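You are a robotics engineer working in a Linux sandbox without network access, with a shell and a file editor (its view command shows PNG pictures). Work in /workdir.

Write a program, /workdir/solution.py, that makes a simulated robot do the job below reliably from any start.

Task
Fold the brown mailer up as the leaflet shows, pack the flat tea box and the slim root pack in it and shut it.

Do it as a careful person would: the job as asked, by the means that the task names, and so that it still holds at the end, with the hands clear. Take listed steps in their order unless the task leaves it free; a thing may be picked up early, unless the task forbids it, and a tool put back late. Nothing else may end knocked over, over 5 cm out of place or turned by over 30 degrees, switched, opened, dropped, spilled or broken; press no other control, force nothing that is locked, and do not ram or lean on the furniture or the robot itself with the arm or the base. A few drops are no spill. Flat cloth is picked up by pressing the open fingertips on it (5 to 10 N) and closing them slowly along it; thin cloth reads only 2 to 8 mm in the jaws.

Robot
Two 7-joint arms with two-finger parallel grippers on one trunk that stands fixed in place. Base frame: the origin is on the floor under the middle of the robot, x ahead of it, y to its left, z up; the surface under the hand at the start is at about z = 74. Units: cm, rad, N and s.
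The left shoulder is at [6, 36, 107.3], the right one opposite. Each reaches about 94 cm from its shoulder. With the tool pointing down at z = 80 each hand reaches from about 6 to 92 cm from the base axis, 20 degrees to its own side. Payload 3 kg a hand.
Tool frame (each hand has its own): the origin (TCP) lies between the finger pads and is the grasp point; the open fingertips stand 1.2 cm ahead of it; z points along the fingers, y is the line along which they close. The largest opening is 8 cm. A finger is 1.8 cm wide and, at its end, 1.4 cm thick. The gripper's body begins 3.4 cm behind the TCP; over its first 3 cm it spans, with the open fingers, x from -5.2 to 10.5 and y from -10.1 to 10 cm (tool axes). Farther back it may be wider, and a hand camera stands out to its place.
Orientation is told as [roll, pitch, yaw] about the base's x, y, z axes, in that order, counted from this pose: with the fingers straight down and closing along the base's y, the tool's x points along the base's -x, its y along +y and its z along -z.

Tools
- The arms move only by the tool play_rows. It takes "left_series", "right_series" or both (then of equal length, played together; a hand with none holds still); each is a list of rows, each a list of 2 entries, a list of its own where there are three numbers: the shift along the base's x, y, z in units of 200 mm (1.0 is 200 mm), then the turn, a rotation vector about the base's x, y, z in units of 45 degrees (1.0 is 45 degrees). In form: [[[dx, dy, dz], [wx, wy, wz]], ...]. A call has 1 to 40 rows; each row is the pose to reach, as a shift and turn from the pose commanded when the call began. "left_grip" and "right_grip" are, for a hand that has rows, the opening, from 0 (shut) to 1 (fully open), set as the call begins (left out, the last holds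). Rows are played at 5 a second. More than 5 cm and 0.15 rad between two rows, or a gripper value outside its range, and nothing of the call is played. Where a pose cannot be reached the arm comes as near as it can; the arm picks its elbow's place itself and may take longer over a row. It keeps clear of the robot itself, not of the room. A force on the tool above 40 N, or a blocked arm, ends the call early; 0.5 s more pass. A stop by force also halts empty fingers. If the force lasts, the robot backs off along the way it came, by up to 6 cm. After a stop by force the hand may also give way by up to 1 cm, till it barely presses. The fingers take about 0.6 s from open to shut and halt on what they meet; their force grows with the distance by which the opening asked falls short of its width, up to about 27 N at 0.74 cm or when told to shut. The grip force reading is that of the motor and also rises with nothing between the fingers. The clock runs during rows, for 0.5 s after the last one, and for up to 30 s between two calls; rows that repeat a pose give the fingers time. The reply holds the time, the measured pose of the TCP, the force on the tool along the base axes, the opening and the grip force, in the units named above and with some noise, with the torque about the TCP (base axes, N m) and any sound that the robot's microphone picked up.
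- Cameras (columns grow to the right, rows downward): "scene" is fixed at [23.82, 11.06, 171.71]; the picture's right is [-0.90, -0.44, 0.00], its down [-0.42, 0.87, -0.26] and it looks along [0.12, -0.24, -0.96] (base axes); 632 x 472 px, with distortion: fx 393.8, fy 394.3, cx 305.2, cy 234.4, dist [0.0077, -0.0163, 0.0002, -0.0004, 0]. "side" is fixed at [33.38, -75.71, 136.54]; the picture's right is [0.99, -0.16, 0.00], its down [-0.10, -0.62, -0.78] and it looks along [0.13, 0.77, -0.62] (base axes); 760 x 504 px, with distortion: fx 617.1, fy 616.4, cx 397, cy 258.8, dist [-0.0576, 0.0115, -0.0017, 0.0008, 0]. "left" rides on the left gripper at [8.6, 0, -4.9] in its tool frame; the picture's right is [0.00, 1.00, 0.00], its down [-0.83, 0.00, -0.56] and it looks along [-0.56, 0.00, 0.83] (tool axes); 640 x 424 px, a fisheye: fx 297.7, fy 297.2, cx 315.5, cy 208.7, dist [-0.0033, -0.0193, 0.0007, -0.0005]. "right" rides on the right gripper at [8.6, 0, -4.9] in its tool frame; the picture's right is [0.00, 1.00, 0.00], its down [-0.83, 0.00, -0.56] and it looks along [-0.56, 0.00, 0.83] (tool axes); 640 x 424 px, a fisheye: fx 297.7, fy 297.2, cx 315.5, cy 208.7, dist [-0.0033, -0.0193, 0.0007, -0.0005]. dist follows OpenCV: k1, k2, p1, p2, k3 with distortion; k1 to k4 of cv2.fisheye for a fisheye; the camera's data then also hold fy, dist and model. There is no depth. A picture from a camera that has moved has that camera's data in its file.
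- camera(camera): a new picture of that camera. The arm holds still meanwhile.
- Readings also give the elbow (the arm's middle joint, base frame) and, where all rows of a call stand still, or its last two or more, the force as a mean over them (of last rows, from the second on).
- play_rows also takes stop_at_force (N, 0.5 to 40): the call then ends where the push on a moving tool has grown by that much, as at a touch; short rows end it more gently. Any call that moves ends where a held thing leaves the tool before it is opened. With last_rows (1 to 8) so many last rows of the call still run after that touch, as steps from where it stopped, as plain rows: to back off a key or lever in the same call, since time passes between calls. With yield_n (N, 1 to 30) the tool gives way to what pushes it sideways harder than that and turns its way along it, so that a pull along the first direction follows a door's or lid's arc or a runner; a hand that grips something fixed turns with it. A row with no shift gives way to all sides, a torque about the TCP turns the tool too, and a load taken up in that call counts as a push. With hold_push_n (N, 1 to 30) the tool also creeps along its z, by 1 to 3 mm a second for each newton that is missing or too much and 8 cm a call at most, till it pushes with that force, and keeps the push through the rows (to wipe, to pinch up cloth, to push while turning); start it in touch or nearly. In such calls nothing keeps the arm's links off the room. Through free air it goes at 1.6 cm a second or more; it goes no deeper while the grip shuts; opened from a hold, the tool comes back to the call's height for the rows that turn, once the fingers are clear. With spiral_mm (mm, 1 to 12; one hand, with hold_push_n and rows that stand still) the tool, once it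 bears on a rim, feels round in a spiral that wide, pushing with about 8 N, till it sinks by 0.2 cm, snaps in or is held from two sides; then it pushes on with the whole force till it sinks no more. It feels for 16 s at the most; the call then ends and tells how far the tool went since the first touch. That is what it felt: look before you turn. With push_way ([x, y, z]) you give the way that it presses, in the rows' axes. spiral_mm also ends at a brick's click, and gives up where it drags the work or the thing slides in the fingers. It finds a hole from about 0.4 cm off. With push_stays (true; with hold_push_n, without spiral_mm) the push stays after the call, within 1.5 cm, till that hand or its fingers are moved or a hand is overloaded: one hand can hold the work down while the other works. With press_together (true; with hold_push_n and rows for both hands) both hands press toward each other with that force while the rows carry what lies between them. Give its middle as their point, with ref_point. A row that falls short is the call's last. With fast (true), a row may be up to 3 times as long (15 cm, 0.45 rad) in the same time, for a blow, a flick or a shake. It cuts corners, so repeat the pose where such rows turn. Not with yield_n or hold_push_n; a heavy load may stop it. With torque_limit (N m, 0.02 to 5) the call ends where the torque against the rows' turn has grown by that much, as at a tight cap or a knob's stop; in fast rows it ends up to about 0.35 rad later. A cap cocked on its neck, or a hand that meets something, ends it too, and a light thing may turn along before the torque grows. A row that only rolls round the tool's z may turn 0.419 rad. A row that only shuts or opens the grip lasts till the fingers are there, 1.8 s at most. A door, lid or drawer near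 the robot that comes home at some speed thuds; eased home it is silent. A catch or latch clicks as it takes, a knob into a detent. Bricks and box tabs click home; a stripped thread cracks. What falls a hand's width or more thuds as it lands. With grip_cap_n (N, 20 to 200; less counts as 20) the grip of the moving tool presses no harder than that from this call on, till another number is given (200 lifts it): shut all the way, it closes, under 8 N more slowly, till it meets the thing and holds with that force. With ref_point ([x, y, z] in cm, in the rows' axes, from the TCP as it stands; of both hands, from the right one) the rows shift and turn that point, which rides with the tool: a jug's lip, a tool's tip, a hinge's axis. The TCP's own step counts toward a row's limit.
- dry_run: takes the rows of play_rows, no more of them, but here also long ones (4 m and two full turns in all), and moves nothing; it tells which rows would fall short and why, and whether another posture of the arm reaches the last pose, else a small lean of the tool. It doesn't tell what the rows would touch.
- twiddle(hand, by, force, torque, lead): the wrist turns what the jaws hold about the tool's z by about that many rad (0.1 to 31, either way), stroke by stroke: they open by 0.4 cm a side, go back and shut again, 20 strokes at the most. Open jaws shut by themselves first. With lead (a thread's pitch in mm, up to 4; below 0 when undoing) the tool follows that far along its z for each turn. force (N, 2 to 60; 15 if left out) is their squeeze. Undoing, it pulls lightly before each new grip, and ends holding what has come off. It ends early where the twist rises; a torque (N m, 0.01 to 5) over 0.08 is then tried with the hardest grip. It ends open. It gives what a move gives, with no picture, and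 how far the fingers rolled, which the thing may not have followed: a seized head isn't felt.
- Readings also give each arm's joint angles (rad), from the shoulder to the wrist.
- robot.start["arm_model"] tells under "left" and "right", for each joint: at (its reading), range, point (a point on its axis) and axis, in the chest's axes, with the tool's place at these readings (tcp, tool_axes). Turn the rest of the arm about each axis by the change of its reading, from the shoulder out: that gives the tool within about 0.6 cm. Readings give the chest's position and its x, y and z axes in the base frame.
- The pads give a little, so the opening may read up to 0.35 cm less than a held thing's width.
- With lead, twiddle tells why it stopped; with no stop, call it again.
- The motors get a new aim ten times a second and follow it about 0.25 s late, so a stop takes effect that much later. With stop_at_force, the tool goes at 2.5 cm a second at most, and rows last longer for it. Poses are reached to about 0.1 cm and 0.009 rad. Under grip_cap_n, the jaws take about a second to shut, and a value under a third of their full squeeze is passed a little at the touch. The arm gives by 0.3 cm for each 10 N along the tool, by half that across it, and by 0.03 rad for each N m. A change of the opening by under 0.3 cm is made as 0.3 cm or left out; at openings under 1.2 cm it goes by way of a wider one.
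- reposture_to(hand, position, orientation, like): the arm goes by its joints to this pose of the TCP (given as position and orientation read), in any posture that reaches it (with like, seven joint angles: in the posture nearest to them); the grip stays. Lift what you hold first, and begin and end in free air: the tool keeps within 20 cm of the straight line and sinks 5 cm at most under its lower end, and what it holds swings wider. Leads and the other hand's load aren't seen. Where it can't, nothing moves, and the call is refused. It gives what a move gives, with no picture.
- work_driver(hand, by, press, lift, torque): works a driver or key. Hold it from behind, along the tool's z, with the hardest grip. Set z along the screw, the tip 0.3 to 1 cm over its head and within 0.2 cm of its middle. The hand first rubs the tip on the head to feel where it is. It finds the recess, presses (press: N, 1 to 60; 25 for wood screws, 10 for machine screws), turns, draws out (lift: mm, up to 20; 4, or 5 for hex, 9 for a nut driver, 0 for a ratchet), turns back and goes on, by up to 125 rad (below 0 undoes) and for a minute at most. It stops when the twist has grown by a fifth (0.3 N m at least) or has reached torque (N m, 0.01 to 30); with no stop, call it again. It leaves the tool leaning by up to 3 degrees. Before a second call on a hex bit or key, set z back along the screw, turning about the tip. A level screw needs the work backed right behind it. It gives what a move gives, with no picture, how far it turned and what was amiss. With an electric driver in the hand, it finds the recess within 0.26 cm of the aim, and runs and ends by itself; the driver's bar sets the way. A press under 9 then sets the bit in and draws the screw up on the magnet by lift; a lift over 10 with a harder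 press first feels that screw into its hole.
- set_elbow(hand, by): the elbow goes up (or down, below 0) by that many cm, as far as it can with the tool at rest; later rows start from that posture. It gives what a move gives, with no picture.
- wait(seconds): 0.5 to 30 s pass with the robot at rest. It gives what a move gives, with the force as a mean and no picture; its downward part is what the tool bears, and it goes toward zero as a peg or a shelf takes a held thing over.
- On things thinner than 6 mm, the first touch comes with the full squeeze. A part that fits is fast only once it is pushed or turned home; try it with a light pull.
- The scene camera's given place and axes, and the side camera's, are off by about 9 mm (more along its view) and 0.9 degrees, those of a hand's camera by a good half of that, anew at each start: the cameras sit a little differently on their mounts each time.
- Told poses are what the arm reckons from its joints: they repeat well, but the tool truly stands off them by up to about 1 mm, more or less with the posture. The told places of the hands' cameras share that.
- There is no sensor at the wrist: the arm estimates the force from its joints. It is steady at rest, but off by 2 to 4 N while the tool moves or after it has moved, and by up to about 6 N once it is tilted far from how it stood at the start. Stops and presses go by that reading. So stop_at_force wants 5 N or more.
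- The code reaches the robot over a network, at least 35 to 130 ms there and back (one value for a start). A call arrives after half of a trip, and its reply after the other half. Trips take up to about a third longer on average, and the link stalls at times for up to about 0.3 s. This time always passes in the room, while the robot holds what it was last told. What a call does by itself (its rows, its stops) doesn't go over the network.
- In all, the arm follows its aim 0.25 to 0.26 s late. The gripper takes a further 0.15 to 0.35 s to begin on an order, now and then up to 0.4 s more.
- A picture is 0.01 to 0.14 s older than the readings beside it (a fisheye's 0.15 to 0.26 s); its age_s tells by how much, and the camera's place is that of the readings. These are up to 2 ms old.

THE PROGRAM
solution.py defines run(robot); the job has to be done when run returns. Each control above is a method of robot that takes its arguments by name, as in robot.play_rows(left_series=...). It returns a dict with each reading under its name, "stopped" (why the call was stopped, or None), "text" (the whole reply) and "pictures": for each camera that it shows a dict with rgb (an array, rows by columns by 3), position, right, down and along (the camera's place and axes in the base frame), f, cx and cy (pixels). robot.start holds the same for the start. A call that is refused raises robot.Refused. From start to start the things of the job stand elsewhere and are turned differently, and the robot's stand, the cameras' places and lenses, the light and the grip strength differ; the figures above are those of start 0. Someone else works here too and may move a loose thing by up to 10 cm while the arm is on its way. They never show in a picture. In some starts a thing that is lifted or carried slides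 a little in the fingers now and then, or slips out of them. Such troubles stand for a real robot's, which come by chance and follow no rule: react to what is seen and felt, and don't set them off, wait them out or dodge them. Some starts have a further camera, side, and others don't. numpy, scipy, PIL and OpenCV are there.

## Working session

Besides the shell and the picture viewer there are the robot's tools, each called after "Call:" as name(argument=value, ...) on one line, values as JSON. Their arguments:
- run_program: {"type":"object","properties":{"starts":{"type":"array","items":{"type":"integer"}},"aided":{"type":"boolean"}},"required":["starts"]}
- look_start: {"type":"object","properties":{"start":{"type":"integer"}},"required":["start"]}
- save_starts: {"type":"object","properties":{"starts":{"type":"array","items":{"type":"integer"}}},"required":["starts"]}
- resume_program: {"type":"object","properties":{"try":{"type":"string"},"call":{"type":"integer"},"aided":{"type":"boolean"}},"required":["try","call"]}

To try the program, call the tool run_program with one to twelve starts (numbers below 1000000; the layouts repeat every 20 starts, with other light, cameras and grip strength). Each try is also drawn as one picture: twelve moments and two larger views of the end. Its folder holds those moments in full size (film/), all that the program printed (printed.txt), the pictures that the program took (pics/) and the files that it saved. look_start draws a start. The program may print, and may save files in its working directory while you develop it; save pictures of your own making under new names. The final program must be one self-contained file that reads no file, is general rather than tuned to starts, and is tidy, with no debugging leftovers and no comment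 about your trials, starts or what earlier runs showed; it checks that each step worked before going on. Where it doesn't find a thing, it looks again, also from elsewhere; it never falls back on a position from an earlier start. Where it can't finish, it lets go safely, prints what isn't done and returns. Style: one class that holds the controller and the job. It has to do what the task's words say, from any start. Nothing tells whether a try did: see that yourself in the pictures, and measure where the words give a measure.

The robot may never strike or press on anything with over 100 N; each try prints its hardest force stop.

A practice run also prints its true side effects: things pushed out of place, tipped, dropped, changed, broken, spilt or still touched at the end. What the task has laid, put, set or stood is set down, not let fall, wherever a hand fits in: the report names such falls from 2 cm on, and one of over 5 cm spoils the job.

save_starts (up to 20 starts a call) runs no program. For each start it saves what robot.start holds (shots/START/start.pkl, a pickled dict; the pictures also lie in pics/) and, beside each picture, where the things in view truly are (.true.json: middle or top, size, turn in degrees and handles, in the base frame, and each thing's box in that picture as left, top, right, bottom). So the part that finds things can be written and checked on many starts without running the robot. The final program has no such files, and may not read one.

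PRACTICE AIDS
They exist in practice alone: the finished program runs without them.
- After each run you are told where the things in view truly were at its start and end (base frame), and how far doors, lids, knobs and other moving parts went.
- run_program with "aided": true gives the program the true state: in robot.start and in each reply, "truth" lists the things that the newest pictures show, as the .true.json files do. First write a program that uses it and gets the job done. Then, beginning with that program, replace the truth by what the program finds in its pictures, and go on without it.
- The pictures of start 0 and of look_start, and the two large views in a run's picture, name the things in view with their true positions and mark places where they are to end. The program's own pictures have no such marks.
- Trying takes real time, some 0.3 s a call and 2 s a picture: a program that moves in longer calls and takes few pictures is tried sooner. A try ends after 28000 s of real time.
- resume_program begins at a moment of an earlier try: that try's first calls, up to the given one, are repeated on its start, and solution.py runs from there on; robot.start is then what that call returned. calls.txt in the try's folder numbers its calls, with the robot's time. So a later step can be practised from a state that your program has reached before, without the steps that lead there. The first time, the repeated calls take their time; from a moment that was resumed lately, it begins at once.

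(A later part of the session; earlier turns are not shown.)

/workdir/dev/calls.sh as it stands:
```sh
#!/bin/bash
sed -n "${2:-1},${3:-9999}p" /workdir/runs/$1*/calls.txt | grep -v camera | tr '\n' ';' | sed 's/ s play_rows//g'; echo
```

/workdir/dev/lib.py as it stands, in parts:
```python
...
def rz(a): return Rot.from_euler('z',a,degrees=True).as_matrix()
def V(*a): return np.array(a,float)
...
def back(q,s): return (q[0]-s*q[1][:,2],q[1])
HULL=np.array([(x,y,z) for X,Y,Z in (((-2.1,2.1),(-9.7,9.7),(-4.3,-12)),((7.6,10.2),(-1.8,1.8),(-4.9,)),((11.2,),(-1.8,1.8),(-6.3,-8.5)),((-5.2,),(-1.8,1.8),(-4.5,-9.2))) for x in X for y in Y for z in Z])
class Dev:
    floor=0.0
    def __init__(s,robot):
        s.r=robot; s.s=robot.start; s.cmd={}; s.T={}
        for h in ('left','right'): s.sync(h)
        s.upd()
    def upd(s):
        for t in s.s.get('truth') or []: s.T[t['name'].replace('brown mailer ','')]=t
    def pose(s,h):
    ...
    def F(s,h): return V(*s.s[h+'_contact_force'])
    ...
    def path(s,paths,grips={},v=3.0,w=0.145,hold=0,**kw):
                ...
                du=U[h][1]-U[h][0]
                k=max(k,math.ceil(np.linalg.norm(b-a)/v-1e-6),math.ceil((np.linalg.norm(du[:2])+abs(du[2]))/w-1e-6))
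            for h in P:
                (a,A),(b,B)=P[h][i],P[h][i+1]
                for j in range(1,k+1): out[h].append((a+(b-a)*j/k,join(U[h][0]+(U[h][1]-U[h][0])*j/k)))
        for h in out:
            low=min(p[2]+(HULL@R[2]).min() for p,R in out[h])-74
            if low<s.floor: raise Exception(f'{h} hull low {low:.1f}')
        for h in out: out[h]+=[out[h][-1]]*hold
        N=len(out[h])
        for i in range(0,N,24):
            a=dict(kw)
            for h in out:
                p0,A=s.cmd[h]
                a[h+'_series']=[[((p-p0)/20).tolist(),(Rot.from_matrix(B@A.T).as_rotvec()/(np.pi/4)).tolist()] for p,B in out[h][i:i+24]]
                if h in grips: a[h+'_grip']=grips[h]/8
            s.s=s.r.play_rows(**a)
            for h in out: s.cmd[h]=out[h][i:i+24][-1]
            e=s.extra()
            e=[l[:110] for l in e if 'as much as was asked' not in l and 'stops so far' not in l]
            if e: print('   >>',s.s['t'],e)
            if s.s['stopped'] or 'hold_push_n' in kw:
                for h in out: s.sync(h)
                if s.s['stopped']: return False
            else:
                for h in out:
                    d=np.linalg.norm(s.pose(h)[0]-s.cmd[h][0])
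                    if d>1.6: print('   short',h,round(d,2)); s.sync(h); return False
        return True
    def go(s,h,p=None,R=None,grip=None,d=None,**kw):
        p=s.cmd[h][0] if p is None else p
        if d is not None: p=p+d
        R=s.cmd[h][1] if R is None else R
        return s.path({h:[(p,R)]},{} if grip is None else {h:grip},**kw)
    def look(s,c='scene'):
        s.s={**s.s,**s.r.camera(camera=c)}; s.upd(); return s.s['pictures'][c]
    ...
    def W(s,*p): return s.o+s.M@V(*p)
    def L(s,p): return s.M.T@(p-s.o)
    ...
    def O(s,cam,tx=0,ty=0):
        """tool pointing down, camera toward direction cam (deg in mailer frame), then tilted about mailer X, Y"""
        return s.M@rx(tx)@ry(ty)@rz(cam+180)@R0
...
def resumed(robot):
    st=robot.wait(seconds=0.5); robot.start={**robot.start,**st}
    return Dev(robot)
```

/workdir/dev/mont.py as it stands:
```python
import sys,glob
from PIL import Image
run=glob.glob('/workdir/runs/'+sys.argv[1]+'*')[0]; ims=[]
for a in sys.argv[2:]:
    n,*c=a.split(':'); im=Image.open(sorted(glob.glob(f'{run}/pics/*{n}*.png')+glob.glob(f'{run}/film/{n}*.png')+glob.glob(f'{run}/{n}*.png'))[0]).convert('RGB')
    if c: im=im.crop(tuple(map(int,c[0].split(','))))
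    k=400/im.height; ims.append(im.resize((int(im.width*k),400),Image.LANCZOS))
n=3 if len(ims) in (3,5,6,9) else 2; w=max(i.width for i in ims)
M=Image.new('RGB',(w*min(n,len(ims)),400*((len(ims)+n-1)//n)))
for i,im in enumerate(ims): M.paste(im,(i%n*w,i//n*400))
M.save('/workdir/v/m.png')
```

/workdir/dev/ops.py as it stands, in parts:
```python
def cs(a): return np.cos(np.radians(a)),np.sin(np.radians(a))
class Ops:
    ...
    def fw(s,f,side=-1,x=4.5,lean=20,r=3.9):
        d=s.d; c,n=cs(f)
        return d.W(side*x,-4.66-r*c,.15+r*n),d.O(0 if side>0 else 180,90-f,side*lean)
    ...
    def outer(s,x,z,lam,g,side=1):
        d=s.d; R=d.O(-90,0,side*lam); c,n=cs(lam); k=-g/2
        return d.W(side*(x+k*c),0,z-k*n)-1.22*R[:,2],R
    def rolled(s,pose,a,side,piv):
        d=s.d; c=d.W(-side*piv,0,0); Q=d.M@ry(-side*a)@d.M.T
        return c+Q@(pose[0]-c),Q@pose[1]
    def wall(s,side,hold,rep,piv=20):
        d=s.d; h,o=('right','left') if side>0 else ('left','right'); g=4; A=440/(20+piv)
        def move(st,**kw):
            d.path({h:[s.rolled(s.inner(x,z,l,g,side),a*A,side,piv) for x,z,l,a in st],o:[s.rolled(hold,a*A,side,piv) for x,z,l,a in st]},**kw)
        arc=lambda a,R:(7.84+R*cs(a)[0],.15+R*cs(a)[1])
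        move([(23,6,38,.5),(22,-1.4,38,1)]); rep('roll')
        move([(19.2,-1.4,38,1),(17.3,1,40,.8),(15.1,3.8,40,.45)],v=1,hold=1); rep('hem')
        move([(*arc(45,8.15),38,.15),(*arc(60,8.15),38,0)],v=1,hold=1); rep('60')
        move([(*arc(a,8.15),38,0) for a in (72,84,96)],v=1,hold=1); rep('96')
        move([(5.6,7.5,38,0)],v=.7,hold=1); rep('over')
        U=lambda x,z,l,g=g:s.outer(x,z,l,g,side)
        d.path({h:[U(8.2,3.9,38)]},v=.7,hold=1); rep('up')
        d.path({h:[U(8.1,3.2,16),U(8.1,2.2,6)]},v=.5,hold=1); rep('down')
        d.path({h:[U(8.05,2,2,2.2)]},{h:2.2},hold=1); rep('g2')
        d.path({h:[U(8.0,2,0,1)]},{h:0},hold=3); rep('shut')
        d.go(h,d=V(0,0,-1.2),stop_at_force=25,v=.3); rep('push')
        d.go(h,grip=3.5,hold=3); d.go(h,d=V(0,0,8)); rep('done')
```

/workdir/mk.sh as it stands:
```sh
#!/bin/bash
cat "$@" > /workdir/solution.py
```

```bash
cd /workdir && python3 - <<'E'
s=open('dev/ops.py').read()
s=s[:s.index('    def wall(')]+'''    def pin(s,o,p,i,side=1,at=3.9):
        d=s.d; e=lambda a:V(side*cs(a)[0],0,cs(a)[1])
        return d.W(*(V(side*7.84,0,.15)+5.69*e(o)+.69*e(o+p)+at*e(o+p+i))),d.O(-90,0,side*(90-o-p-i))
    def crease(s,side,hold,rep,piv=20):
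        d=s.d; h,o=('right','left') if side>0 else ('left','right'); g=5; A=440/(20+piv)
        U=lambda x,z,l=50,g=g:s.outer(x,z,l,g,side); P=lambda *a:s.pin(*a,side=side)
        def move(st,grip=None,dz=0,**kw):
            d.path({h:[s.rolled(q,a*A,side,piv) for q,a in st],o:[s.rolled((hold[0]-V(0,0,dz),hold[1]),a*A,side,piv) for q,a in st]},{} if grip is None else {h:grip},**kw)
        move([(U(23,9,38),0),(U(23,5,42),.5),(U(22,-1.5),1)],g); rep('roll')
        move([(U(18.3,-1.3),1),(U(16.9,.9),.9),(U(16.2,2.5),.75)],v=1,hold=1); rep('hem')
        move([(P(5,22,13),.75)],0,v=.5,hold=3); rep('pinch'); print(d.s[h+'_width'])
        move([(P(12,28,15),0)],v=1,hold=1); rep('12')
        for a in ((22,24,12),(35,18,10),(50,12,8),(70,5,5),(91,-3,0)):
            move([(P(*a),0)],dz=.3,v=1,hold=1); rep(a)
        d.r.wait(seconds=4)
        move([(P(70,5,3),0),(P(50,10,5),0)],hold=1); d.go(h,grip=4,hold=3); d.path({h:[back(P(50,10,5),4.5)]}); rep('rest')
    def roll(s,side,rep):
        d=s.d; h='right' if side>0 else 'left'; g=4
        U=lambda x,z,l,g=g:s.outer(x,z,l,g,side)
        d.path({h:[U(21,9,38),U(19,3.8,38)]},{h:g})
        for x in (14,11.5,9.5,8.25): d.path({h:[U(x,3.8,38)]},v=1,hold=1); rep(x)
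        d.path({h:[U(8.1,3.2,16),U(8.1,2.2,6)]},v=.5,hold=1); rep('down')
        d.path({h:[U(8.05,2,2,2.2)]},{h:2.2},hold=1); rep('g2')
        d.path({h:[U(8.0,2,0,1)]},{h:0},hold=3); rep('shut')
        d.go(h,d=V(0,0,-1.2),stop_at_force=25,v=.3); rep('push')
        d.go(h,grip=3.5,hold=3); d.go(h,d=V(0,0,8)); rep('done')
'''
open('dev/ops.py','w').write(s)
E
cat > dev/e22.py <<'E'
def run(robot):
    d=resumed(robot); W=d.W; O=d.O; k=Ops(d)
    d.M=rz(270); d.o=V(46.6,-9.2,74)
    def rep(tag,h='right'):
        d.T={}; d.look(h); d.look('side'); print(tag,[round(d.T.get(n,{}).get('now',-1)) for n in (h+' outer wall',h+' wall top',h+' inner wall','front wall','back wall')],d.T.get('brown mailer',{}).get('tilt'),np.round(d.M.T@d.F(h)),np.round(d.M.T@d.F('left')))
    k.crease(1,k.fw(91),rep)
    R=O(0,0,5)
    tip=lambda x,y,z:(W(x,y,z)-1.22*R[:,2],R)
    k.roll(1,rep)
E
./mk.sh dev/lib.py dev/ops.py dev/e22.py
```

```text
(no output)
```

Call:
resume_program(try="037_start5", call=107, aided=true)

```text
start 5: the program ran to its end; ended at 244 s after 63 calls; force stops 0; side effects: parcel front is still touched; picture: runs/039_start5/film.png
truly, at the start (base frame, cm): brown mailer middle [53.1, -9.5, 74.1], turned -103.0 degrees; flat tea box middle [56.3, -37.3, 74.8], turned 169.0 degrees; brown mailer inside top [53.5, -9.6, 74.3], turned -103.0 degrees; slim root pack middle [55.3, 18.7, 74.8], turned -57.0 degrees; brown mailer left inner wall middle [56.9, 7.0, 74.1], turned to -0.0 degrees (shut 90.0, open 0.0); brown mailer left wall top middle [56.2, 4.0, 74.1], turned to -0.0 degrees (shut 90.0, open 0.0); brown mailer right inner wall middle [49.2, -26.1, 74.1], turned to -0.0 degrees (shut 90.0, open 0.0); brown mailer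 right wall top middle [49.9, -23.1, 74.1], turned to -0.0 degrees (shut 90.0, open 0.0); brown mailer right outer wall middle [50.7, -20.0, 74.1], turned to -0.0 degrees (shut 90.0, open 0.0); brown mailer left outer wall middle [55.5, 0.9, 74.1], turned to -0.0 degrees (shut 90.0, open 0.0); brown mailer right back ear middle [58.1, -20.4, 74.1], turned to 0.0 degrees (shut 90.0, open 0.0); brown mailer left front ear middle [48.1, 1.4, 74.1], turned to -0.0 degrees (shut 90.0, open 0.0); brown mailer left back ear middle [62.4, -1.9, 74.1], turned to 0.0 degrees (shut 90.0, open 0.0); brown mailer right front ear middle [43.8, -17.1, 74.1], turned to -0.0 degrees (shut 90.0, open 0.0); brown mailer right lid wing middle [65.5, -21.4, 74.1], turned to 0.0 degrees (shut 90.0, open 0.0); brown mailer left lid wing middle [69.5, -4.3, 74.1], turned to 0.0 degrees (shut 90.0, open 0.0)
truly, at the end (base frame, cm): brown mailer middle [46.6, -9.2, 74.2], turned -90.0 degrees; flat tea box middle [56.3, -37.3, 74.8], turned 169.0 degrees; brown mailer inside top [47.0, -9.2, 74.3], turned -90.0 degrees; slim root pack middle [55.3, 18.7, 74.8], turned -57.0 degrees; brown mailer front wall middle [42.0, -9.2, 77.0], turned to 90.8 degrees (shut 90.0, open 0.0); brown mailer left front ear middle [41.9, 0.3, 76.9], turned to -0.9 degrees (shut 90.0, open 0.0); brown mailer right inner wall middle [46.6, -17.9, 80.2], turned to 62.5 degrees (shut 90.0, open 0.0); brown mailer right wall top middle [46.6, -20.5, 78.9], turned to 47.0 degrees (shut 90.0, open 0.0); brown mailer left outer wall middle [46.6, 1.5, 74.2], turned to 0.7 degrees (shut 90.0, open 0.0); brown mailer right back ear middle [50.3, -17.1, 77.3], turned to 77.4 degrees (shut 90.0, open 0.0); brown mailer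 right front ear middle [44.0, -16.8, 76.8], turned to 86.5 degrees (shut 90.0, open 0.0); brown mailer right outer wall middle [46.6, -18.8, 76.4], turned to 51.2 degrees (shut 90.0, open 0.0); brown mailer left wall top middle [46.6, 4.7, 74.3], turned to 1.2 degrees (shut 90.0, open 0.0); brown mailer back wall middle [52.2, -9.2, 76.9], turned to 71.2 degrees (shut 90.0, open 0.0); brown mailer left back ear middle [52.4, 0.3, 76.6], turned to -8.9 degrees (shut 90.0, open 0.0); brown mailer right lid wing middle [57.6, -17.9, 79.1], turned to -1.4 degrees (shut 90.0, open 0.0)
truly, parts that move: brown mailer left inner wall turns from 90 (shut) to 0 (open) degrees: -0 at the start, -0 to 3.3 on the way, 1.2 at the end; brown mailer left wall top turns from 90 (shut) to 0 (open) degrees: -0 at the start, -0 to 3.8 on the way, 1.2 at the end; brown mailer right inner wall turns from 90 (shut) to 0 (open) degrees: -0 at the start, -0 to 111.5 on the way, 62.5 at the end; brown mailer right wall top turns from 90 (shut) to 0 (open) degrees: -0 at the start, -2.9 to 86.7 on the way, 47 at the end; brown mailer right outer wall turns from 90 (shut) to 0 (open) degrees: -0 at the start, -0 to 91.1 on the way, 51.2 at the end; brown mailer left outer wall turns from 90 (shut) to 0 (open) degrees: -0 at the start, -0 to 3.1 on the way, 0.7 at the end; brown mailer right back ear turns from 90 (shut) to 0 (open) degrees: 0 at the start, 0 to 92.3 on the way, 77.4 at the end; brown mailer left front ear turns from 90 (shut) to 0 (open) degrees: -0 at the start, -1.2 to -0 on the way, -0.9 at the end
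roll [0, 0, 0, 81, 76] 14 [-0. -1.  1.] [-1. -2.  1.]
hem [17, 8, 7, 84, 76] 11 [ 0. -0.  3.] [-1. -2.  1.]
pinch [10, 13, 16, 88, 75] 8 [-3. -1.  3.] [3. 0. 0.]
0.29
12 [15, 14, 25, 89, 75] 1 [-3. -1.  2.] [3. 1. 4.]
(22, 24, 12) [24, 12, 22, 89, 75] 1 [-2. -2.  2.] [ 3. -1. 11.]
(35, 18, 10) [36, 8, 18, 90, 75] 1 [-2. -2.  2.] [2. 2. 9.]
(50, 12, 8) [49, 6, 14, 90, 75] 1 [-0. -2.  1.] [-0.  2. 10.]
(70, 5, 5) [69, 2, 8, 90, 73] 1 [ 2. -4. -0.] [-0.  2. 10.]
(91, -3, 0) [89, -3, 2, 90, 73] 1 [ 2. -4. -2.] [-0.  3.  9.]
rest [47, 1, 9, 91, 73] 0 [-1.  1.  1.] [-2.  2.  3.]
14 [74, 1, 9, 91, 72] 0 [ 2. -0.  3.] [-2.  1.  3.]
11.5 [90, 10, 12, 91, 72] 0 [5. 1. 3.] [-5.  1.  4.]
9.5 [91, 54, 11, 91, 72] 0 [9. 1. 6.] [-10.  -1.   5.]
8.25 [90, 69, 17, 91, 72] 0 [2. 1. 5.] [-5.  1.  4.]
down [90, 85, 54, 91, 72] 0 [-1.  0.  1.] [-3. -1.  7.]
g2 [89, 87, 76, 91, 72] 0 [-1.  1.  2.] [-4. -2.  9.]
shut [90, 69, 112, 91, 71] 0 [1. 0. 7.] [-1. -1.  2.]
push [90, 69, 111, 91, 71] 0 [1. 1. 4.] [-2. -0.  2.]
done [51, 47, 62, 91, 71] 0 [1. 0. 0.] [-2. -1.  1.]
```

```bash
cd /workdir
cut -c1-170 runs/030_start5/printed.txt; dev/calls.sh 039 107 175
```

```text
(33, 16, 58, -5, -20, -3) [ 0.1 -1.4 18.8] y-180 t32 BW=-9 FW=57 L=-12 TF=-6 F[2. 8. 7.]
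(35, 8, 88, -7, -95, 128) [ 0.1 -1.1 11. ] y-180 t30 BW=-6 FW=84 L=-94 TF=131 F[1. 2. 3.]
(0, 0.1, 78, 10, -16, 92) [ 0.1 -0.1  1.2] y-179 t4 BW=3 FW=82 L=-20 TF=98 F[ 2. -1. 16.]
(0, 0, 70, 20, -32, 85) [-0.   0.1  0.1] y-180 t0 BW=21 FW=79 L=-34 TF=87 F[2. 8. 4.]
(0, 0, 70, 50, -65, 80) [-0.   0.1  0.1] y-180 t0 BW=53 FW=79 L=-70 TF=82 F[-1.  5.  0.]
(0, 0, 70, 90, -90, 65) [-0.   0.1  0.1] y-180 t0 BW=93 FW=79 L=-94 TF=67 F[-1.  5.  2.]
(0, 0, 70, 120, -105, 55) [-0.   0.1  0.1] y-180 t0 BW=124 FW=79 L=-108 TF=55 F[0. 4. 4.]
(0, 0, 70, 143, -113, 45) [-0.   0.1  0.1] y-180 t0 BW=144 FW=79 LBE=-22 L=-114 RBE=-22 TF=46 F[0. 7. 7.]
(0, 0, 70, 90, -125, 105) [-0.1  0.1  0.1] y-180 t0 BW=94 FW=79 LBE=-9 L=-130 RBE=-9 TF=106 F[-1.  3.  2.]
(0, 0, 70, 80, -70, 70) [-0.1  0.2  0.1] y-180 t0 BW=84 FW=79 LBE=-9 L=-76 RBE=-9 TF=71 F[3. 1. 2.]
free [-0.1  0.2  0.1] y-180 t0 BW=79 FW=79 LBE=-9 L=-76 RBE=-9 TF=71 
107 192.6;108 193.7 s wait;109 198.3;112 201.8;115 204.3;118 206.2;121 207.7;124 209.2;127 210.9;130 212.7;133 214.4;136 219.3 s wait;137 220.9;138 222.7;139 223.8;142 225.4;143 227.3;146 229.0;149 230.5;152 232.0;155 234.9;158 236.2;161 237.9;164 239.7;167 242.0;168 243.2;
```

```bash
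cd /workdir && python3 - <<'E'
s=open('dev/ops.py').read()
s=s[:s.index('    def roll(s,side')]+'''    def drag(s,side):
        d=s.d; h='right' if side>0 else 'left'; R=d.O(0 if side>0 else 180,0,5*side)
        tip=lambda x,y,z:(d.W(side*x,y,z)-1.22*R[:,2],R)
        d.path({h:[tip(13,2,14),tip(7.9,3.6,12)]},{h:0})
        d.path({h:[tip(7.9,3.6,6.3)]},v=2)
        d.path({h:[tip(7.9,3.6,5.6),tip(7.9,2.6,5.5),tip(7.9,1.8,5.45),tip(7.9,2.4,5.7),tip(7.9,2.6,6.3)]},v=.3)
        d.path({h:[tip(8,2.6,12)]})
    def roll(s,side,rep):
        d=s.d; h='right' if side>0 else 'left'; g=4
        U=lambda x,z,l,g=g:s.outer(x,z,l,g,side)
        d.path({h:[U(20,11,30),U(19,3.8,38)]},{h:g}); rep('start')
        d.path({h:[U(14,3.8,38),U(11.5,4.6,38),U(9.5,4.6,38),U(8.25,3.8,38)]},v=1,hold=1); rep('over')
        d.path({h:[U(8.1,3.2,16),U(8.1,2.2,6)]},v=.5,hold=1); rep('down')
        d.path({h:[U(8.05,2,0,2.2)]},{h:2.2},hold=1); rep('g2')
        for z in (1.5,1.3,1.1):
            d.path({h:[U(8.05,z,0,2.2)]},hold=1); rep(z)
        for g in (1.7,1.3,.9):
            d.path({h:[U(8.03,1.1,0,g)]},{h:g},hold=3); rep(g); print(d.s[h+'_width'])
        d.go(h,grip=3.5,hold=3); d.go(h,d=V(0,0,8)); rep('done')
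'''
open('dev/ops.py','w').write(s)
E
cat > dev/e22.py <<'E'
def run(robot):
    d=resumed(robot); W=d.W; O=d.O; k=Ops(d)
    d.M=rz(270); d.o=V(46.6,-9.2,74)
    def rep(tag,h='right'):
        d.T={}; d.look(h); d.look('side'); print(tag,d.s['t'],[round(d.T.get(n,{}).get('now',-1),1) for n in (h+' outer wall',h+' wall top',h+' inner wall','back wall')],np.round(d.M.T@d.F(h)))
    k.drag(1)
    for i in range(3):
        rep('idle'); robot.wait(seconds=8)
    k.drag(1); rep('dragged')
    k.roll(1,rep)
E
./mk.sh dev/lib.py dev/ops.py dev/e22.py
```

```text
(no output)
```

Call:
resume_program(try="039_start5", call=139, aided=true)

```text
start 5: the program ran to its end; ended at 294 s after 54 calls; force stops 9, the hardest at 56 N; side effects: parcel front is still touched; picture: runs/040_start5/film.png
truly, at the start (base frame, cm): brown mailer middle [53.1, -9.5, 74.1], turned -103.0 degrees; flat tea box middle [56.3, -37.3, 74.8], turned 169.0 degrees; brown mailer inside top [53.5, -9.6, 74.3], turned -103.0 degrees; slim root pack middle [55.3, 18.7, 74.8], turned -57.0 degrees; brown mailer left inner wall middle [56.9, 7.0, 74.1], turned to -0.0 degrees (shut 90.0, open 0.0); brown mailer left wall top middle [56.2, 4.0, 74.1], turned to -0.0 degrees (shut 90.0, open 0.0); brown mailer right inner wall middle [49.2, -26.1, 74.1], turned to -0.0 degrees (shut 90.0, open 0.0); brown mailer right wall top middle [49.9, -23.1, 74.1], turned to -0.0 degrees (shut 90.0, open 0.0); brown mailer right outer wall middle [50.7, -20.0, 74.1], turned to -0.0 degrees (shut 90.0, open 0.0); brown mailer left outer wall middle [55.5, 0.9, 74.1], turned to -0.0 degrees (shut 90.0, open 0.0); brown mailer right back ear middle [58.1, -20.4, 74.1], turned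 to 0.0 degrees (shut 90.0, open 0.0); brown mailer left front ear middle [48.1, 1.4, 74.1], turned to -0.0 degrees (shut 90.0, open 0.0); brown mailer left back ear middle [62.4, -1.9, 74.1], turned to 0.0 degrees (shut 90.0, open 0.0); brown mailer right front ear middle [43.8, -17.1, 74.1], turned to -0.0 degrees (shut 90.0, open 0.0); brown mailer right lid wing middle [65.5, -21.4, 74.1], turned to 0.0 degrees (shut 90.0, open 0.0); brown mailer left lid wing middle [69.5, -4.3, 74.1], turned to 0.0 degrees (shut 90.0, open 0.0)
truly, at the end (base frame, cm): brown mailer middle [46.7, -6.3, 74.4], turned -88.0 degrees; flat tea box middle [56.3, -37.3, 74.8], turned 169.0 degrees; brown mailer inside top [47.1, -6.3, 74.6], turned -88.0 degrees; slim root pack middle [55.3, 18.7, 74.8], turned -57.0 degrees; brown mailer front wall middle [42.2, -6.6, 77.2], turned to 92.4 degrees (shut 90.0, open 0.0); brown mailer left front ear middle [41.9, 2.9, 77.4], turned to -0.9 degrees (shut 90.0, open 0.0); brown mailer right inner wall middle [47.2, -19.7, 79.4], turned to -16.6 degrees (shut 90.0, open 0.0); brown mailer left outer wall middle [46.4, 4.4, 74.8], turned to 0.6 degrees (shut 90.0, open 0.0); brown mailer right wall top middle [47.1, -19.5, 76.4], turned to 81.3 degrees (shut 90.0, open 0.0); brown mailer right back ear middle [50.4, -14.2, 77.2], turned to 77.4 degrees (shut 90.0, open 0.0); brown mailer right front ear middle [44.4, -14.1, 76.8], turned to 85.7 degrees (shut 90.0, open 0.0); brown mailer right outer wall middle [47.1, -16.9, 75.1], turned to 20.5 degrees (shut 90.0, open 0.0); brown mailer back wall middle [52.1, -6.2, 77.2], turned to 76.1 degrees (shut 90.0, open 0.0); brown mailer left wall top middle [46.3, 7.5, 74.9], turned to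 1.2 degrees (shut 90.0, open 0.0); brown mailer left back ear middle [52.0, 3.2, 77.2], turned to -8.9 degrees (shut 90.0, open 0.0); brown mailer right lid wing middle [57.5, -14.9, 79.6], turned to -1.4 degrees (shut 90.0, open 0.0)
truly, parts that move: brown mailer left inner wall turns from 90 (shut) to 0 (open) degrees: -0 at the start, -0 to 3.3 on the way, 1.2 at the end; brown mailer left wall top turns from 90 (shut) to 0 (open) degrees: -0 at the start, -0 to 3.8 on the way, 1.2 at the end; brown mailer right inner wall turns from 90 (shut) to 0 (open) degrees: -0 at the start, -36.8 to 24.8 on the way, -16.6 at the end; brown mailer right wall top turns from 90 (shut) to 0 (open) degrees: -0 at the start, -2.9 to 146.9 on the way, 81.3 at the end; brown mailer right outer wall turns from 90 (shut) to 0 (open) degrees: -0 at the start, -0 to 88.9 on the way, 20.5 at the end; brown mailer left outer wall turns from 90 (shut) to 0 (open) degrees: -0 at the start, -0 to 3.1 on the way, 0.6 at the end; brown mailer right back ear turns from 90 (shut) to 0 (open) degrees: 0 at the start, 0 to 89 on the way, 77.4 at the end; brown mailer left front ear turns from 90 (shut) to 0 (open) degrees: -0 at the start, -1.2 to -0 on the way, -0.9 at the end
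idle 235.1 [36.7, 1.1, 9.0, 78.7] [-1.  0.  1.]
idle 235.1 [36.7, 1.1, 9.0, 78.7] [-1.  0.  1.]
idle 235.1 [36.7, 1.1, 9.0, 78.6] [-1.  0.  1.]
dragged 269.3 [37.0, 1.1, 9.0, 78.1] [ 1. -0.  1.]
start 273.6 [33.5, -0.1, 7.8, 77.3] [0. 0. 4.]
   >> 276.7 ['stopped in row 10 (right hand): the force on the tool passed its limit at 48 N (the readings are from after th']
over 276.7 [43.4, 4.6, 13.3, 76.9] [ 3. -0.  5.]
   >> 280.3 ['stopped in row 12 (right hand): the force on the tool passed its limit at 42 N (the readings are from after th']
down 280.3 [40.5, 113.6, -16.7, 76.5] [4. 2. 5.]
   >> 282.0 ['stopped in row 3 (right hand): the force on the tool passed its limit at 52 N (the readings are from after the']
g2 282.0 [31.8, 122.2, -13.8, 76.4] [3. 1. 3.]
   >> 283.3 ['stopped in row 3 (right hand): the force on the tool passed its limit at 52 N (the readings are from after the']
1.5 283.3 [32.0, 126.6, -15.0, 76.4] [3. 0. 6.]
   >> 284.6 ['stopped in row 2 (right hand): the force on the tool passed its limit at 44 N (the readings are from after the']
1.3 284.6 [31.5, 128.6, -16.0, 76.4] [3. 1. 6.]
   >> 285.9 ['stopped in row 3 (right hand): the force on the tool passed its limit at 47 N (the readings are from after the']
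1.1 285.9 [31.4, 126.5, -13.2, 76.3] [4. 3. 5.]
   >> 287.3 ['stopped in row 3 (right hand): the force on the tool passed its limit at 56 N (the readings are from after the']
1.7 287.3 [32.3, 128.4, -18.3, 76.1] [5. 0. 5.]
2.94
   >> 288.6 ['stopped in row 2 (right hand): the force on the tool passed its limit at 51 N (the readings are from after the']
1.3 288.6 [26.1, 132.2, -33.1, 77.4] [12.  2.  7.]
1.56
   >> 290.1 ['stopped in row 3 (right hand): the force on the tool passed its limit at 40 N (the readings are from after the']
0.9 290.1 [2.1, 146.8, -36.8, 77.5] [7. 3. 7.]
0.86
done 293.4 [20.5, -1, -16.6, 76.1] [-1. -0.  1.]
```

```bash
cd /workdir && python3 - <<'E'
s=open('dev/ops.py').read()
s=s.replace("[U(20,11,30),U(19,3.8,38)]","[U(23,12,25),U(24,3.2,30)]").replace("[U(14,3.8,38),U(11.5","[U(19,3.2,33),U(14,4.2,38),U(11.5")
open('dev/ops.py','w').write(s)
s=open('dev/lib.py').read()
s=s.replace("                if s.s['stopped']: return False","                if s.s['stopped'] and 'passed its limit' in s.s['text']: raise Exception('overload')\n                if s.s['stopped']: return False")
open('dev/lib.py','w').write(s)
s=open('dev/e22.py').read()
s=s[:s.index('    k.drag(1)')]+"    k.drag(1); rep('dragged')\n    k.roll(1,rep)\n"
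open('dev/e22.py','w').write(s)
E
./mk.sh dev/lib.py dev/ops.py dev/e22.py
```

```text
(no output)
```

Call:
resume_program(try="039_start5", call=139, aided=true)

```text
start 5: the program ran to its end; ended at 263 s after 41 calls; force stops 0; side effects: parcel front is still touched; picture: runs/041_start5/film.png
truly, at the start (base frame, cm): brown mailer middle [53.1, -9.5, 74.1], turned -103.0 degrees; flat tea box middle [56.3, -37.3, 74.8], turned 169.0 degrees; brown mailer inside top [53.5, -9.6, 74.3], turned -103.0 degrees; slim root pack middle [55.3, 18.7, 74.8], turned -57.0 degrees; brown mailer left inner wall middle [56.9, 7.0, 74.1], turned to -0.0 degrees (shut 90.0, open 0.0); brown mailer left wall top middle [56.2, 4.0, 74.1], turned to -0.0 degrees (shut 90.0, open 0.0); brown mailer right inner wall middle [49.2, -26.1, 74.1], turned to -0.0 degrees (shut 90.0, open 0.0); brown mailer right wall top middle [49.9, -23.1, 74.1], turned to -0.0 degrees (shut 90.0, open 0.0); brown mailer right outer wall middle [50.7, -20.0, 74.1], turned to -0.0 degrees (shut 90.0, open 0.0); brown mailer left outer wall middle [55.5, 0.9, 74.1], turned to -0.0 degrees (shut 90.0, open 0.0); brown mailer right back ear middle [58.1, -20.4, 74.1], turned to 0.0 degrees (shut 90.0, open 0.0); brown mailer left front ear middle [48.1, 1.4, 74.1], turned to -0.0 degrees (shut 90.0, open 0.0); brown mailer left back ear middle [62.4, -1.9, 74.1], turned to 0.0 degrees (shut 90.0, open 0.0); brown mailer right front ear middle [43.8, -17.1, 74.1], turned to -0.0 degrees (shut 90.0, open 0.0); brown mailer right lid wing middle [65.5, -21.4, 74.1], turned to 0.0 degrees (shut 90.0, open 0.0); brown mailer left lid wing middle [69.5, -4.3, 74.1],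 turned to 0.0 degrees (shut 90.0, open 0.0)
truly, at the end (base frame, cm): brown mailer middle [46.6, -9.2, 74.2], turned -90.0 degrees; flat tea box middle [56.3, -37.3, 74.8], turned 169.0 degrees; brown mailer inside top [47.0, -9.2, 74.3], turned -90.0 degrees; slim root pack middle [55.3, 18.7, 74.8], turned -57.0 degrees; brown mailer right inner wall middle [46.6, -18.0, 80.5], turned to 58.2 degrees (shut 90.0, open 0.0); brown mailer front wall middle [42.0, -9.2, 77.0], turned to 91.0 degrees (shut 90.0, open 0.0); brown mailer left front ear middle [41.9, 0.3, 76.8], turned to -0.9 degrees (shut 90.0, open 0.0); brown mailer right wall top middle [46.6, -20.5, 78.9], turned to 45.0 degrees (shut 90.0, open 0.0); brown mailer right back ear middle [50.2, -17.1, 77.3], turned to 77.4 degrees (shut 90.0, open 0.0); brown mailer right front ear middle [44.0, -16.8, 76.8], turned to 86.6 degrees (shut 90.0, open 0.0); brown mailer right outer wall middle [46.6, -18.8, 76.4], turned to 51.0 degrees (shut 90.0, open 0.0); brown mailer left outer wall middle [46.6, 1.5, 74.2], turned to 0.8 degrees (shut 90.0, open 0.0); brown mailer back wall middle [52.1, -9.2, 76.9], turned to 73.0 degrees (shut 90.0, open 0.0); brown mailer left wall top middle [46.6, 4.7, 74.2], turned to 1.2 degrees (shut 90.0, open 0.0); brown mailer left back ear middle [52.3, 0.3, 76.6], turned to -8.9 degrees (shut 90.0, open 0.0); brown mailer right lid wing middle [57.4, -17.9, 79.3], turned to -1.4 degrees (shut 90.0, open 0.0)
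truly, parts that move: brown mailer left inner wall turns from 90 (shut) to 0 (open) degrees: -0 at the start, -0 to 1.2 on the way, 1.2 at the end; brown mailer left wall top turns from 90 (shut) to 0 (open) degrees: -0 at the start, -0 to 1.2 on the way, 1.2 at the end; brown mailer right inner wall turns from 90 (shut) to 0 (open) degrees: -0 at the start, -0 to 104.1 on the way, 58.2 at the end; brown mailer right wall top turns from 90 (shut) to 0 (open) degrees: -0 at the start, -0 to 79.8 on the way, 45 at the end; brown mailer right outer wall turns from 90 (shut) to 0 (open) degrees: -0 at the start, -0 to 90.4 on the way, 51 at the end; brown mailer left outer wall turns from 90 (shut) to 0 (open) degrees: -0 at the start, -0 to 0.9 on the way, 0.8 at the end; brown mailer right back ear turns from 90 (shut) to 0 (open) degrees: 0 at the start, 0 to 90.1 on the way, 77.4 at the end; brown mailer left front ear turns from 90 (shut) to 0 (open) degrees: -0 at the start, -0.9 to -0 on the way, -0.9 at the end
dragged 235.0 [36.6, 1.1, 9.0, 78.5] [-1.  1.  1.]
start 239.3 [37.2, 1.1, 9.0, 77.0] [ 0. -1.  3.]
over 243.8 [90.4, 66.6, 20.0, 74.3] [2. 1. 5.]
down 246.7 [90.0, 70.9, 69.0, 73.7] [-2. -0.  2.]
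g2 248.5 [88.7, 71.3, 91.9, 73.5] [-1.  0.  2.]
1.5 249.8 [88.8, 75.0, 89.8, 73.5] [-1.  0.  1.]
1.3 251.1 [88.8, 77.6, 87.1, 73.5] [-1. -2.  7.]
1.1 252.9 [89.1, 79.8, 85.7, 73.3] [ 1. -2. 12.]
1.7 254.6 [89.0, 79.1, 89.8, 73.1] [-1. -1. 12.]
1.85
1.3 256.8 [89.0, 77.5, 92.5, 73.1] [-5. -2. 11.]
1.74
0.9 258.5 [89.5, 71.0, 104.1, 73.1] [-5. -3. 13.]
1.33
done 262.3 [51.0, 45.0, 58.2, 73.0] [-0.  2. -0.]
```

```bash
cd /workdir
python3 - <<'E'
s=open('dev/ops.py').read()
s=s.replace("""tip(7.9,1.8,5.45),tip(7.9,2.4,5.7),tip(7.9,2.6,6.3)],v=.3)
""","XX").replace("""tip(7.9,1.8,5.45),tip(7.9,2.4,5.7),tip(7.9,2.6,6.3)]},v=.3)
        d.path({h:[tip(8,2.6,12)]})""","""tip(7.9,1.8,5.45)]},v=.3); rep('drag')
        o='left' if side>0 else 'right'; H=lambda y,z,t=0:(d.W(-side*4,y,z)-1.22*d.O(180 if side>0 else 0,t,-side*15)[:,2],d.O(180 if side>0 else 0,t,-side*15))
        d.path({o:[s.fw(83,-side)]}); d.go(o,grip=2,hold=3); d.path({o:[back(s.fw(83,-side),4)]}); rep('let')
        d.path({o:[H(-.5,6.8,3)]},{o:8},hold=2)
        d.path({o:[H(-.5,6.2,3),H(.3,6.2,3)]},v=.2); rep('fw'); print(d.M.T@d.F(o))
        d.path({o:[H(.3,5.5,1.2)]},v=.2); rep('both'); print(d.M.T@d.F(o),d.M.T@V(*d.s[o+'_ft_torque']))
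        d.path({h:[tip(7.9,2.2,7),tip(8,2.6,12)]})""").replace("def drag(s,side)","def drag(s,side,rep)")
open('dev/ops.py','w').write(s)
s=open('dev/e22.py').read()
s=s.replace("k.drag(1)","k.drag(1,rep)").replace("'back wall')","'front wall','back wall')").replace("np.round(d.M.T@d.F(h)))","np.round(d.M.T@d.F(h)),d.L(V(*d.T['brown mailer']['centre'])) if 'brown mailer' in d.T else '')")
open('dev/e22.py','w').write(s)
E
./mk.sh dev/lib.py dev/ops.py dev/e22.py
```

```text
(no output)
```

Call:
resume_program(try="039_start5", call=139, aided=true)

```text
start 5: the program crashed; ended at 255 s after 28 calls; force stops 1, the hardest at 46 N; side effects: parcel front is still touched; parcel lid is still touched; parcel right inner is still touched; picture: runs/042_start5/film.png
truly, at the start (base frame, cm): brown mailer middle [53.1, -9.5, 74.1], turned -103.0 degrees; flat tea box middle [56.3, -37.3, 74.8], turned 169.0 degrees; brown mailer inside top [53.5, -9.6, 74.3], turned -103.0 degrees; slim root pack middle [55.3, 18.7, 74.8], turned -57.0 degrees; brown mailer left inner wall middle [56.9, 7.0, 74.1], turned to -0.0 degrees (shut 90.0, open 0.0); brown mailer left wall top middle [56.2, 4.0, 74.1], turned to -0.0 degrees (shut 90.0, open 0.0); brown mailer right inner wall middle [49.2, -26.1, 74.1], turned to -0.0 degrees (shut 90.0, open 0.0); brown mailer right wall top middle [49.9, -23.1, 74.1], turned to -0.0 degrees (shut 90.0, open 0.0); brown mailer right outer wall middle [50.7, -20.0, 74.1], turned to -0.0 degrees (shut 90.0, open 0.0); brown mailer left outer wall middle [55.5, 0.9, 74.1], turned to -0.0 degrees (shut 90.0, open 0.0); brown mailer right back ear middle [58.1, -20.4, 74.1], turned to 0.0 degrees (shut 90.0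, open 0.0); brown mailer left front ear middle [48.1, 1.4, 74.1], turned to -0.0 degrees (shut 90.0, open 0.0); brown mailer left back ear middle [62.4, -1.9, 74.1], turned to 0.0 degrees (shut 90.0, open 0.0); brown mailer right front ear middle [43.8, -17.1, 74.1], turned to -0.0 degrees (shut 90.0, open 0.0); brown mailer right lid wing middle [65.5, -21.4, 74.1], turned to 0.0 degrees (shut 90.0, open 0.0); brown mailer left lid wing middle [69.5, -4.3, 74.1], turned to 0.0 degrees (shut 90.0, open 0.0)
truly, at the end (base frame, cm): brown mailer middle [46.7, -8.8, 74.1], turned -90.0 degrees; flat tea box middle [56.3, -37.3, 74.8], turned 169.0 degrees; brown mailer inside top [47.1, -8.8, 74.3], turned -90.0 degrees; slim root pack middle [55.3, 18.7, 74.8], turned -57.0 degrees; brown mailer right wall top middle [46.7, -17.0, 79.9], turned to 84.1 degrees (shut 90.0, open 0.0); brown mailer right inner wall middle [46.7, -14.0, 79.5], turned to 22.6 degrees (shut 90.0, open 0.0); brown mailer right outer wall middle [46.7, -17.0, 77.0], turned to 82.2 degrees (shut 90.0, open 0.0); brown mailer right back ear middle [49.7, -16.2, 77.1], turned to 90.4 degrees (shut 90.0, open 0.0); brown mailer right front ear middle [44.1, -16.3, 76.8], turned to 88.7 degrees (shut 90.0, open 0.0); brown mailer back wall middle [51.7, -8.7, 77.0], turned to 81.9 degrees (shut 90.0, open 0.0); brown mailer front wall middle [42.0, -8.8, 77.0], turned to 90.3 degrees (shut 90.0, open 0.0); brown mailer left back ear middle [51.9, 0.7, 76.8], turned to -8.9 degrees (shut 90.0, open 0.0); brown mailer left front ear middle [41.9, 0.7, 76.8], turned to -0.9 degrees (shut 90.0, open 0.0); brown mailer left outer wall middle [46.6, 1.9, 74.2], turned to 0.7 degrees (shut 90.0,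 open 0.0); brown mailer right lid wing middle [56.6, -17.5, 79.8], turned to -1.4 degrees (shut 90.0, open 0.0); brown mailer lid middle [56.6, -8.7, 79.8], turned to -81.6 degrees (shut 90.0, open 0.0)
truly, parts that move: brown mailer left inner wall turns from 90 (shut) to 0 (open) degrees: -0 at the start, -0 to 1.2 on the way, 1.2 at the end; brown mailer left wall top turns from 90 (shut) to 0 (open) degrees: -0 at the start, -0 to 1.2 on the way, 1.2 at the end; brown mailer right inner wall turns from 90 (shut) to 0 (open) degrees: -0 at the start, -0 to 22.6 on the way, 22.6 at the end; brown mailer right wall top turns from 90 (shut) to 0 (open) degrees: -0 at the start, -0 to 84.1 on the way, 84.1 at the end; brown mailer right outer wall turns from 90 (shut) to 0 (open) degrees: -0 at the start, -0 to 90.4 on the way, 82.2 at the end; brown mailer left outer wall turns from 90 (shut) to 0 (open) degrees: -0 at the start, -0 to 0.9 on the way, 0.7 at the end; brown mailer right back ear turns from 90 (shut) to 0 (open) degrees: 0 at the start, 0 to 91.1 on the way, 90.4 at the end; brown mailer left front ear turns from 90 (shut) to 0 (open) degrees: -0 at the start, -0.9 to -0 on the way, -0.9 at the end
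drag 232.6 [28.7, 1.1, 9.0, 91.0, 88.4] [-0.  2.  4.] [ 0.  -0.1  0.1]
let 236.8 [32.6, 1.1, 9.0, 79.4, 87.9] [1. 1. 4.] [ 0.  -0.1  0.1]
fw 240.5 [34.9, 1.1, 9.0, 86.8, 87.5] [-0.  1.  4.] [ 0.  -0.1  0.1]
[-1.9 -3.   3.9]
both 242.2 [34.7, 1.1, 9.0, 88.4, 87.2] [-0.  2.  4.] [ 0.  -0.1  0.1]
[-5.  -3.3 17.2] [-0.06  0.1   0.09]
dragged 243.7 [-1, 1.1, 9.0, 89.2, 86.4] [-1.  1. -0.] [ 0.  -0.1  0.1]
start 248.0 [34.9, 1.1, 9.0, 89.5, 86.0] [ 1. -0.  3.] [ 0.  -0.1  0.1]
over 252.5 [90.4, 66.6, 19.9, 89.6, 86.0] [2. 0. 4.] [ 0.  -0.1  0.1]
   >> 255.1 ['stopped in row 6 (right hand): the force on the tool passed its limit at 46 N (the readings are from after the']
Traceback (most recent call last):
  File "solution.py", line 178, in run
    k.roll(1,rep)
    ~~~~~~^^^^^^^
  File "solution.py", line 165, in roll
    d.path({h:[U(8.1,3.2,16),U(8.1,2.2,6)]},v=.5,hold=1); rep('down')
    ~~~~~~^^^^^^^^^^^^^^^^^^^^^^^^^^^^^^^^^^^^^^^^^^^^^^
  File "solution.py", line 64, in path
    if s.s['stopped'] and 'passed its limit' in s.s['text']: raise Exception('overload')
                                                             ^^^^^^^^^^^^^^^^^^^^^^^^^^^
Exception: overload
```

```bash
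cd /workdir && ls runs/042_start5/pics | grep png | tr '\n' ' '; python3 dev/mont.py 042 $(ls runs/042_start5/pics | grep side.png | head -1 | cut -c1-8):200,100,640,440 $(ls runs/042_start5/pics | grep right.png | head -1 | cut -c1-9)
```

```text
185_right.png 186_side.png 191_right.png 192_side.png 195_right.png 196_side.png 198_right.png 199_side.png 201_right.png 202_side.png 204_right.png 205_side.png 208_right.png 209_side.png 
```

View /workdir/v/m.png

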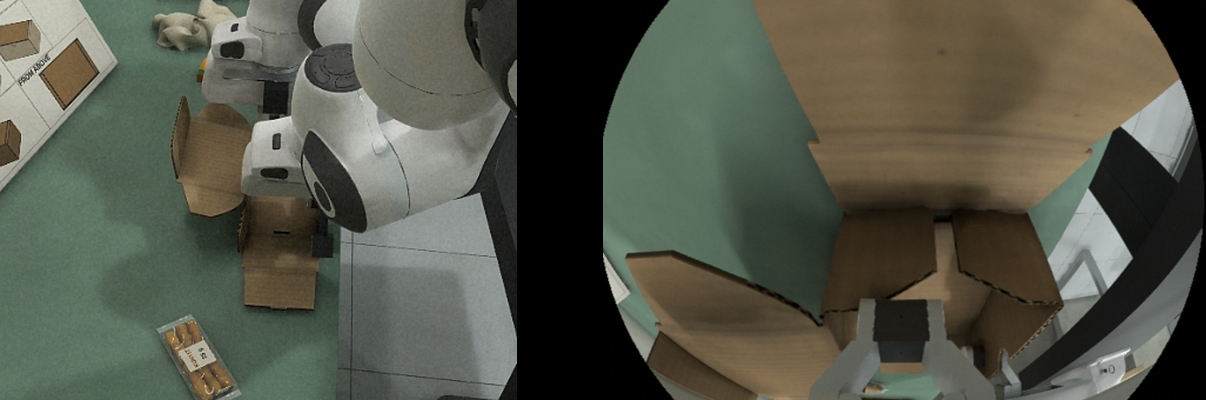

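```bash
cd /workdir && python3 - <<'E'
s=open('dev/lib.py').read()
s=s.replace("class Dev:","""BOXES=np.array([((-1,1),(-1.5,1.5),(-3.4,1.22)),((-1.9,1.9),(-9,9),(-4.3,-3.4)),((-2.1,2.1),(-10.1,10.1),(-12,-4.2)),((-5.2,-2),(-1.8,1.8),(-9.2,-4.5)),((7.6,11),(-1.8,1.8),(-8.5,-4.9)),((3,8),(-.7,.7),(-10,-7.3)),((-4.2,4.2),(-4.2,4.2),(-29,-11))],float)
PTS=np.concatenate([np.stack(np.meshgrid(*[np.linspace(a,b,int((b-a)/1.5)+2) for a,b in B]),-1).reshape(-1,3) for B in BOXES])
def gap(a,b):
    q=(PTS@a[1].T+a[0]-b[0])@b[1]; d=np.abs(q[:,None]-BOXES.mean(2))-(BOXES[...,1]-BOXES[...,0])/2
    return (np.linalg.norm(np.maximum(d,0),axis=2)+np.minimum(d.max(2),0)).min()
class Dev:""")
s=s.replace("        for h in out: out[h]+=[out[h][-1]]*hold","""        g=min(min(gap(a,b),gap(b,a)) for a,b in zip(*[out.get(k,[s.cmd[k]]*len(out[h])) for k in ('left','right')]))
        if g<0.3: print('   GAP',round(g,1))
        for h in out: out[h]+=[out[h][-1]]*hold""")
open('dev/lib.py','w').write(s)
s=open('dev/ops.py').read()
s=s.replace("d.W(-side*4,y,z)","d.W(-side*5,y,z+.17)").replace("-side*15","-side*27")
open('dev/ops.py','w').write(s)
E
./mk.sh dev/lib.py dev/ops.py dev/e22.py
```

```text
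(no output)
```

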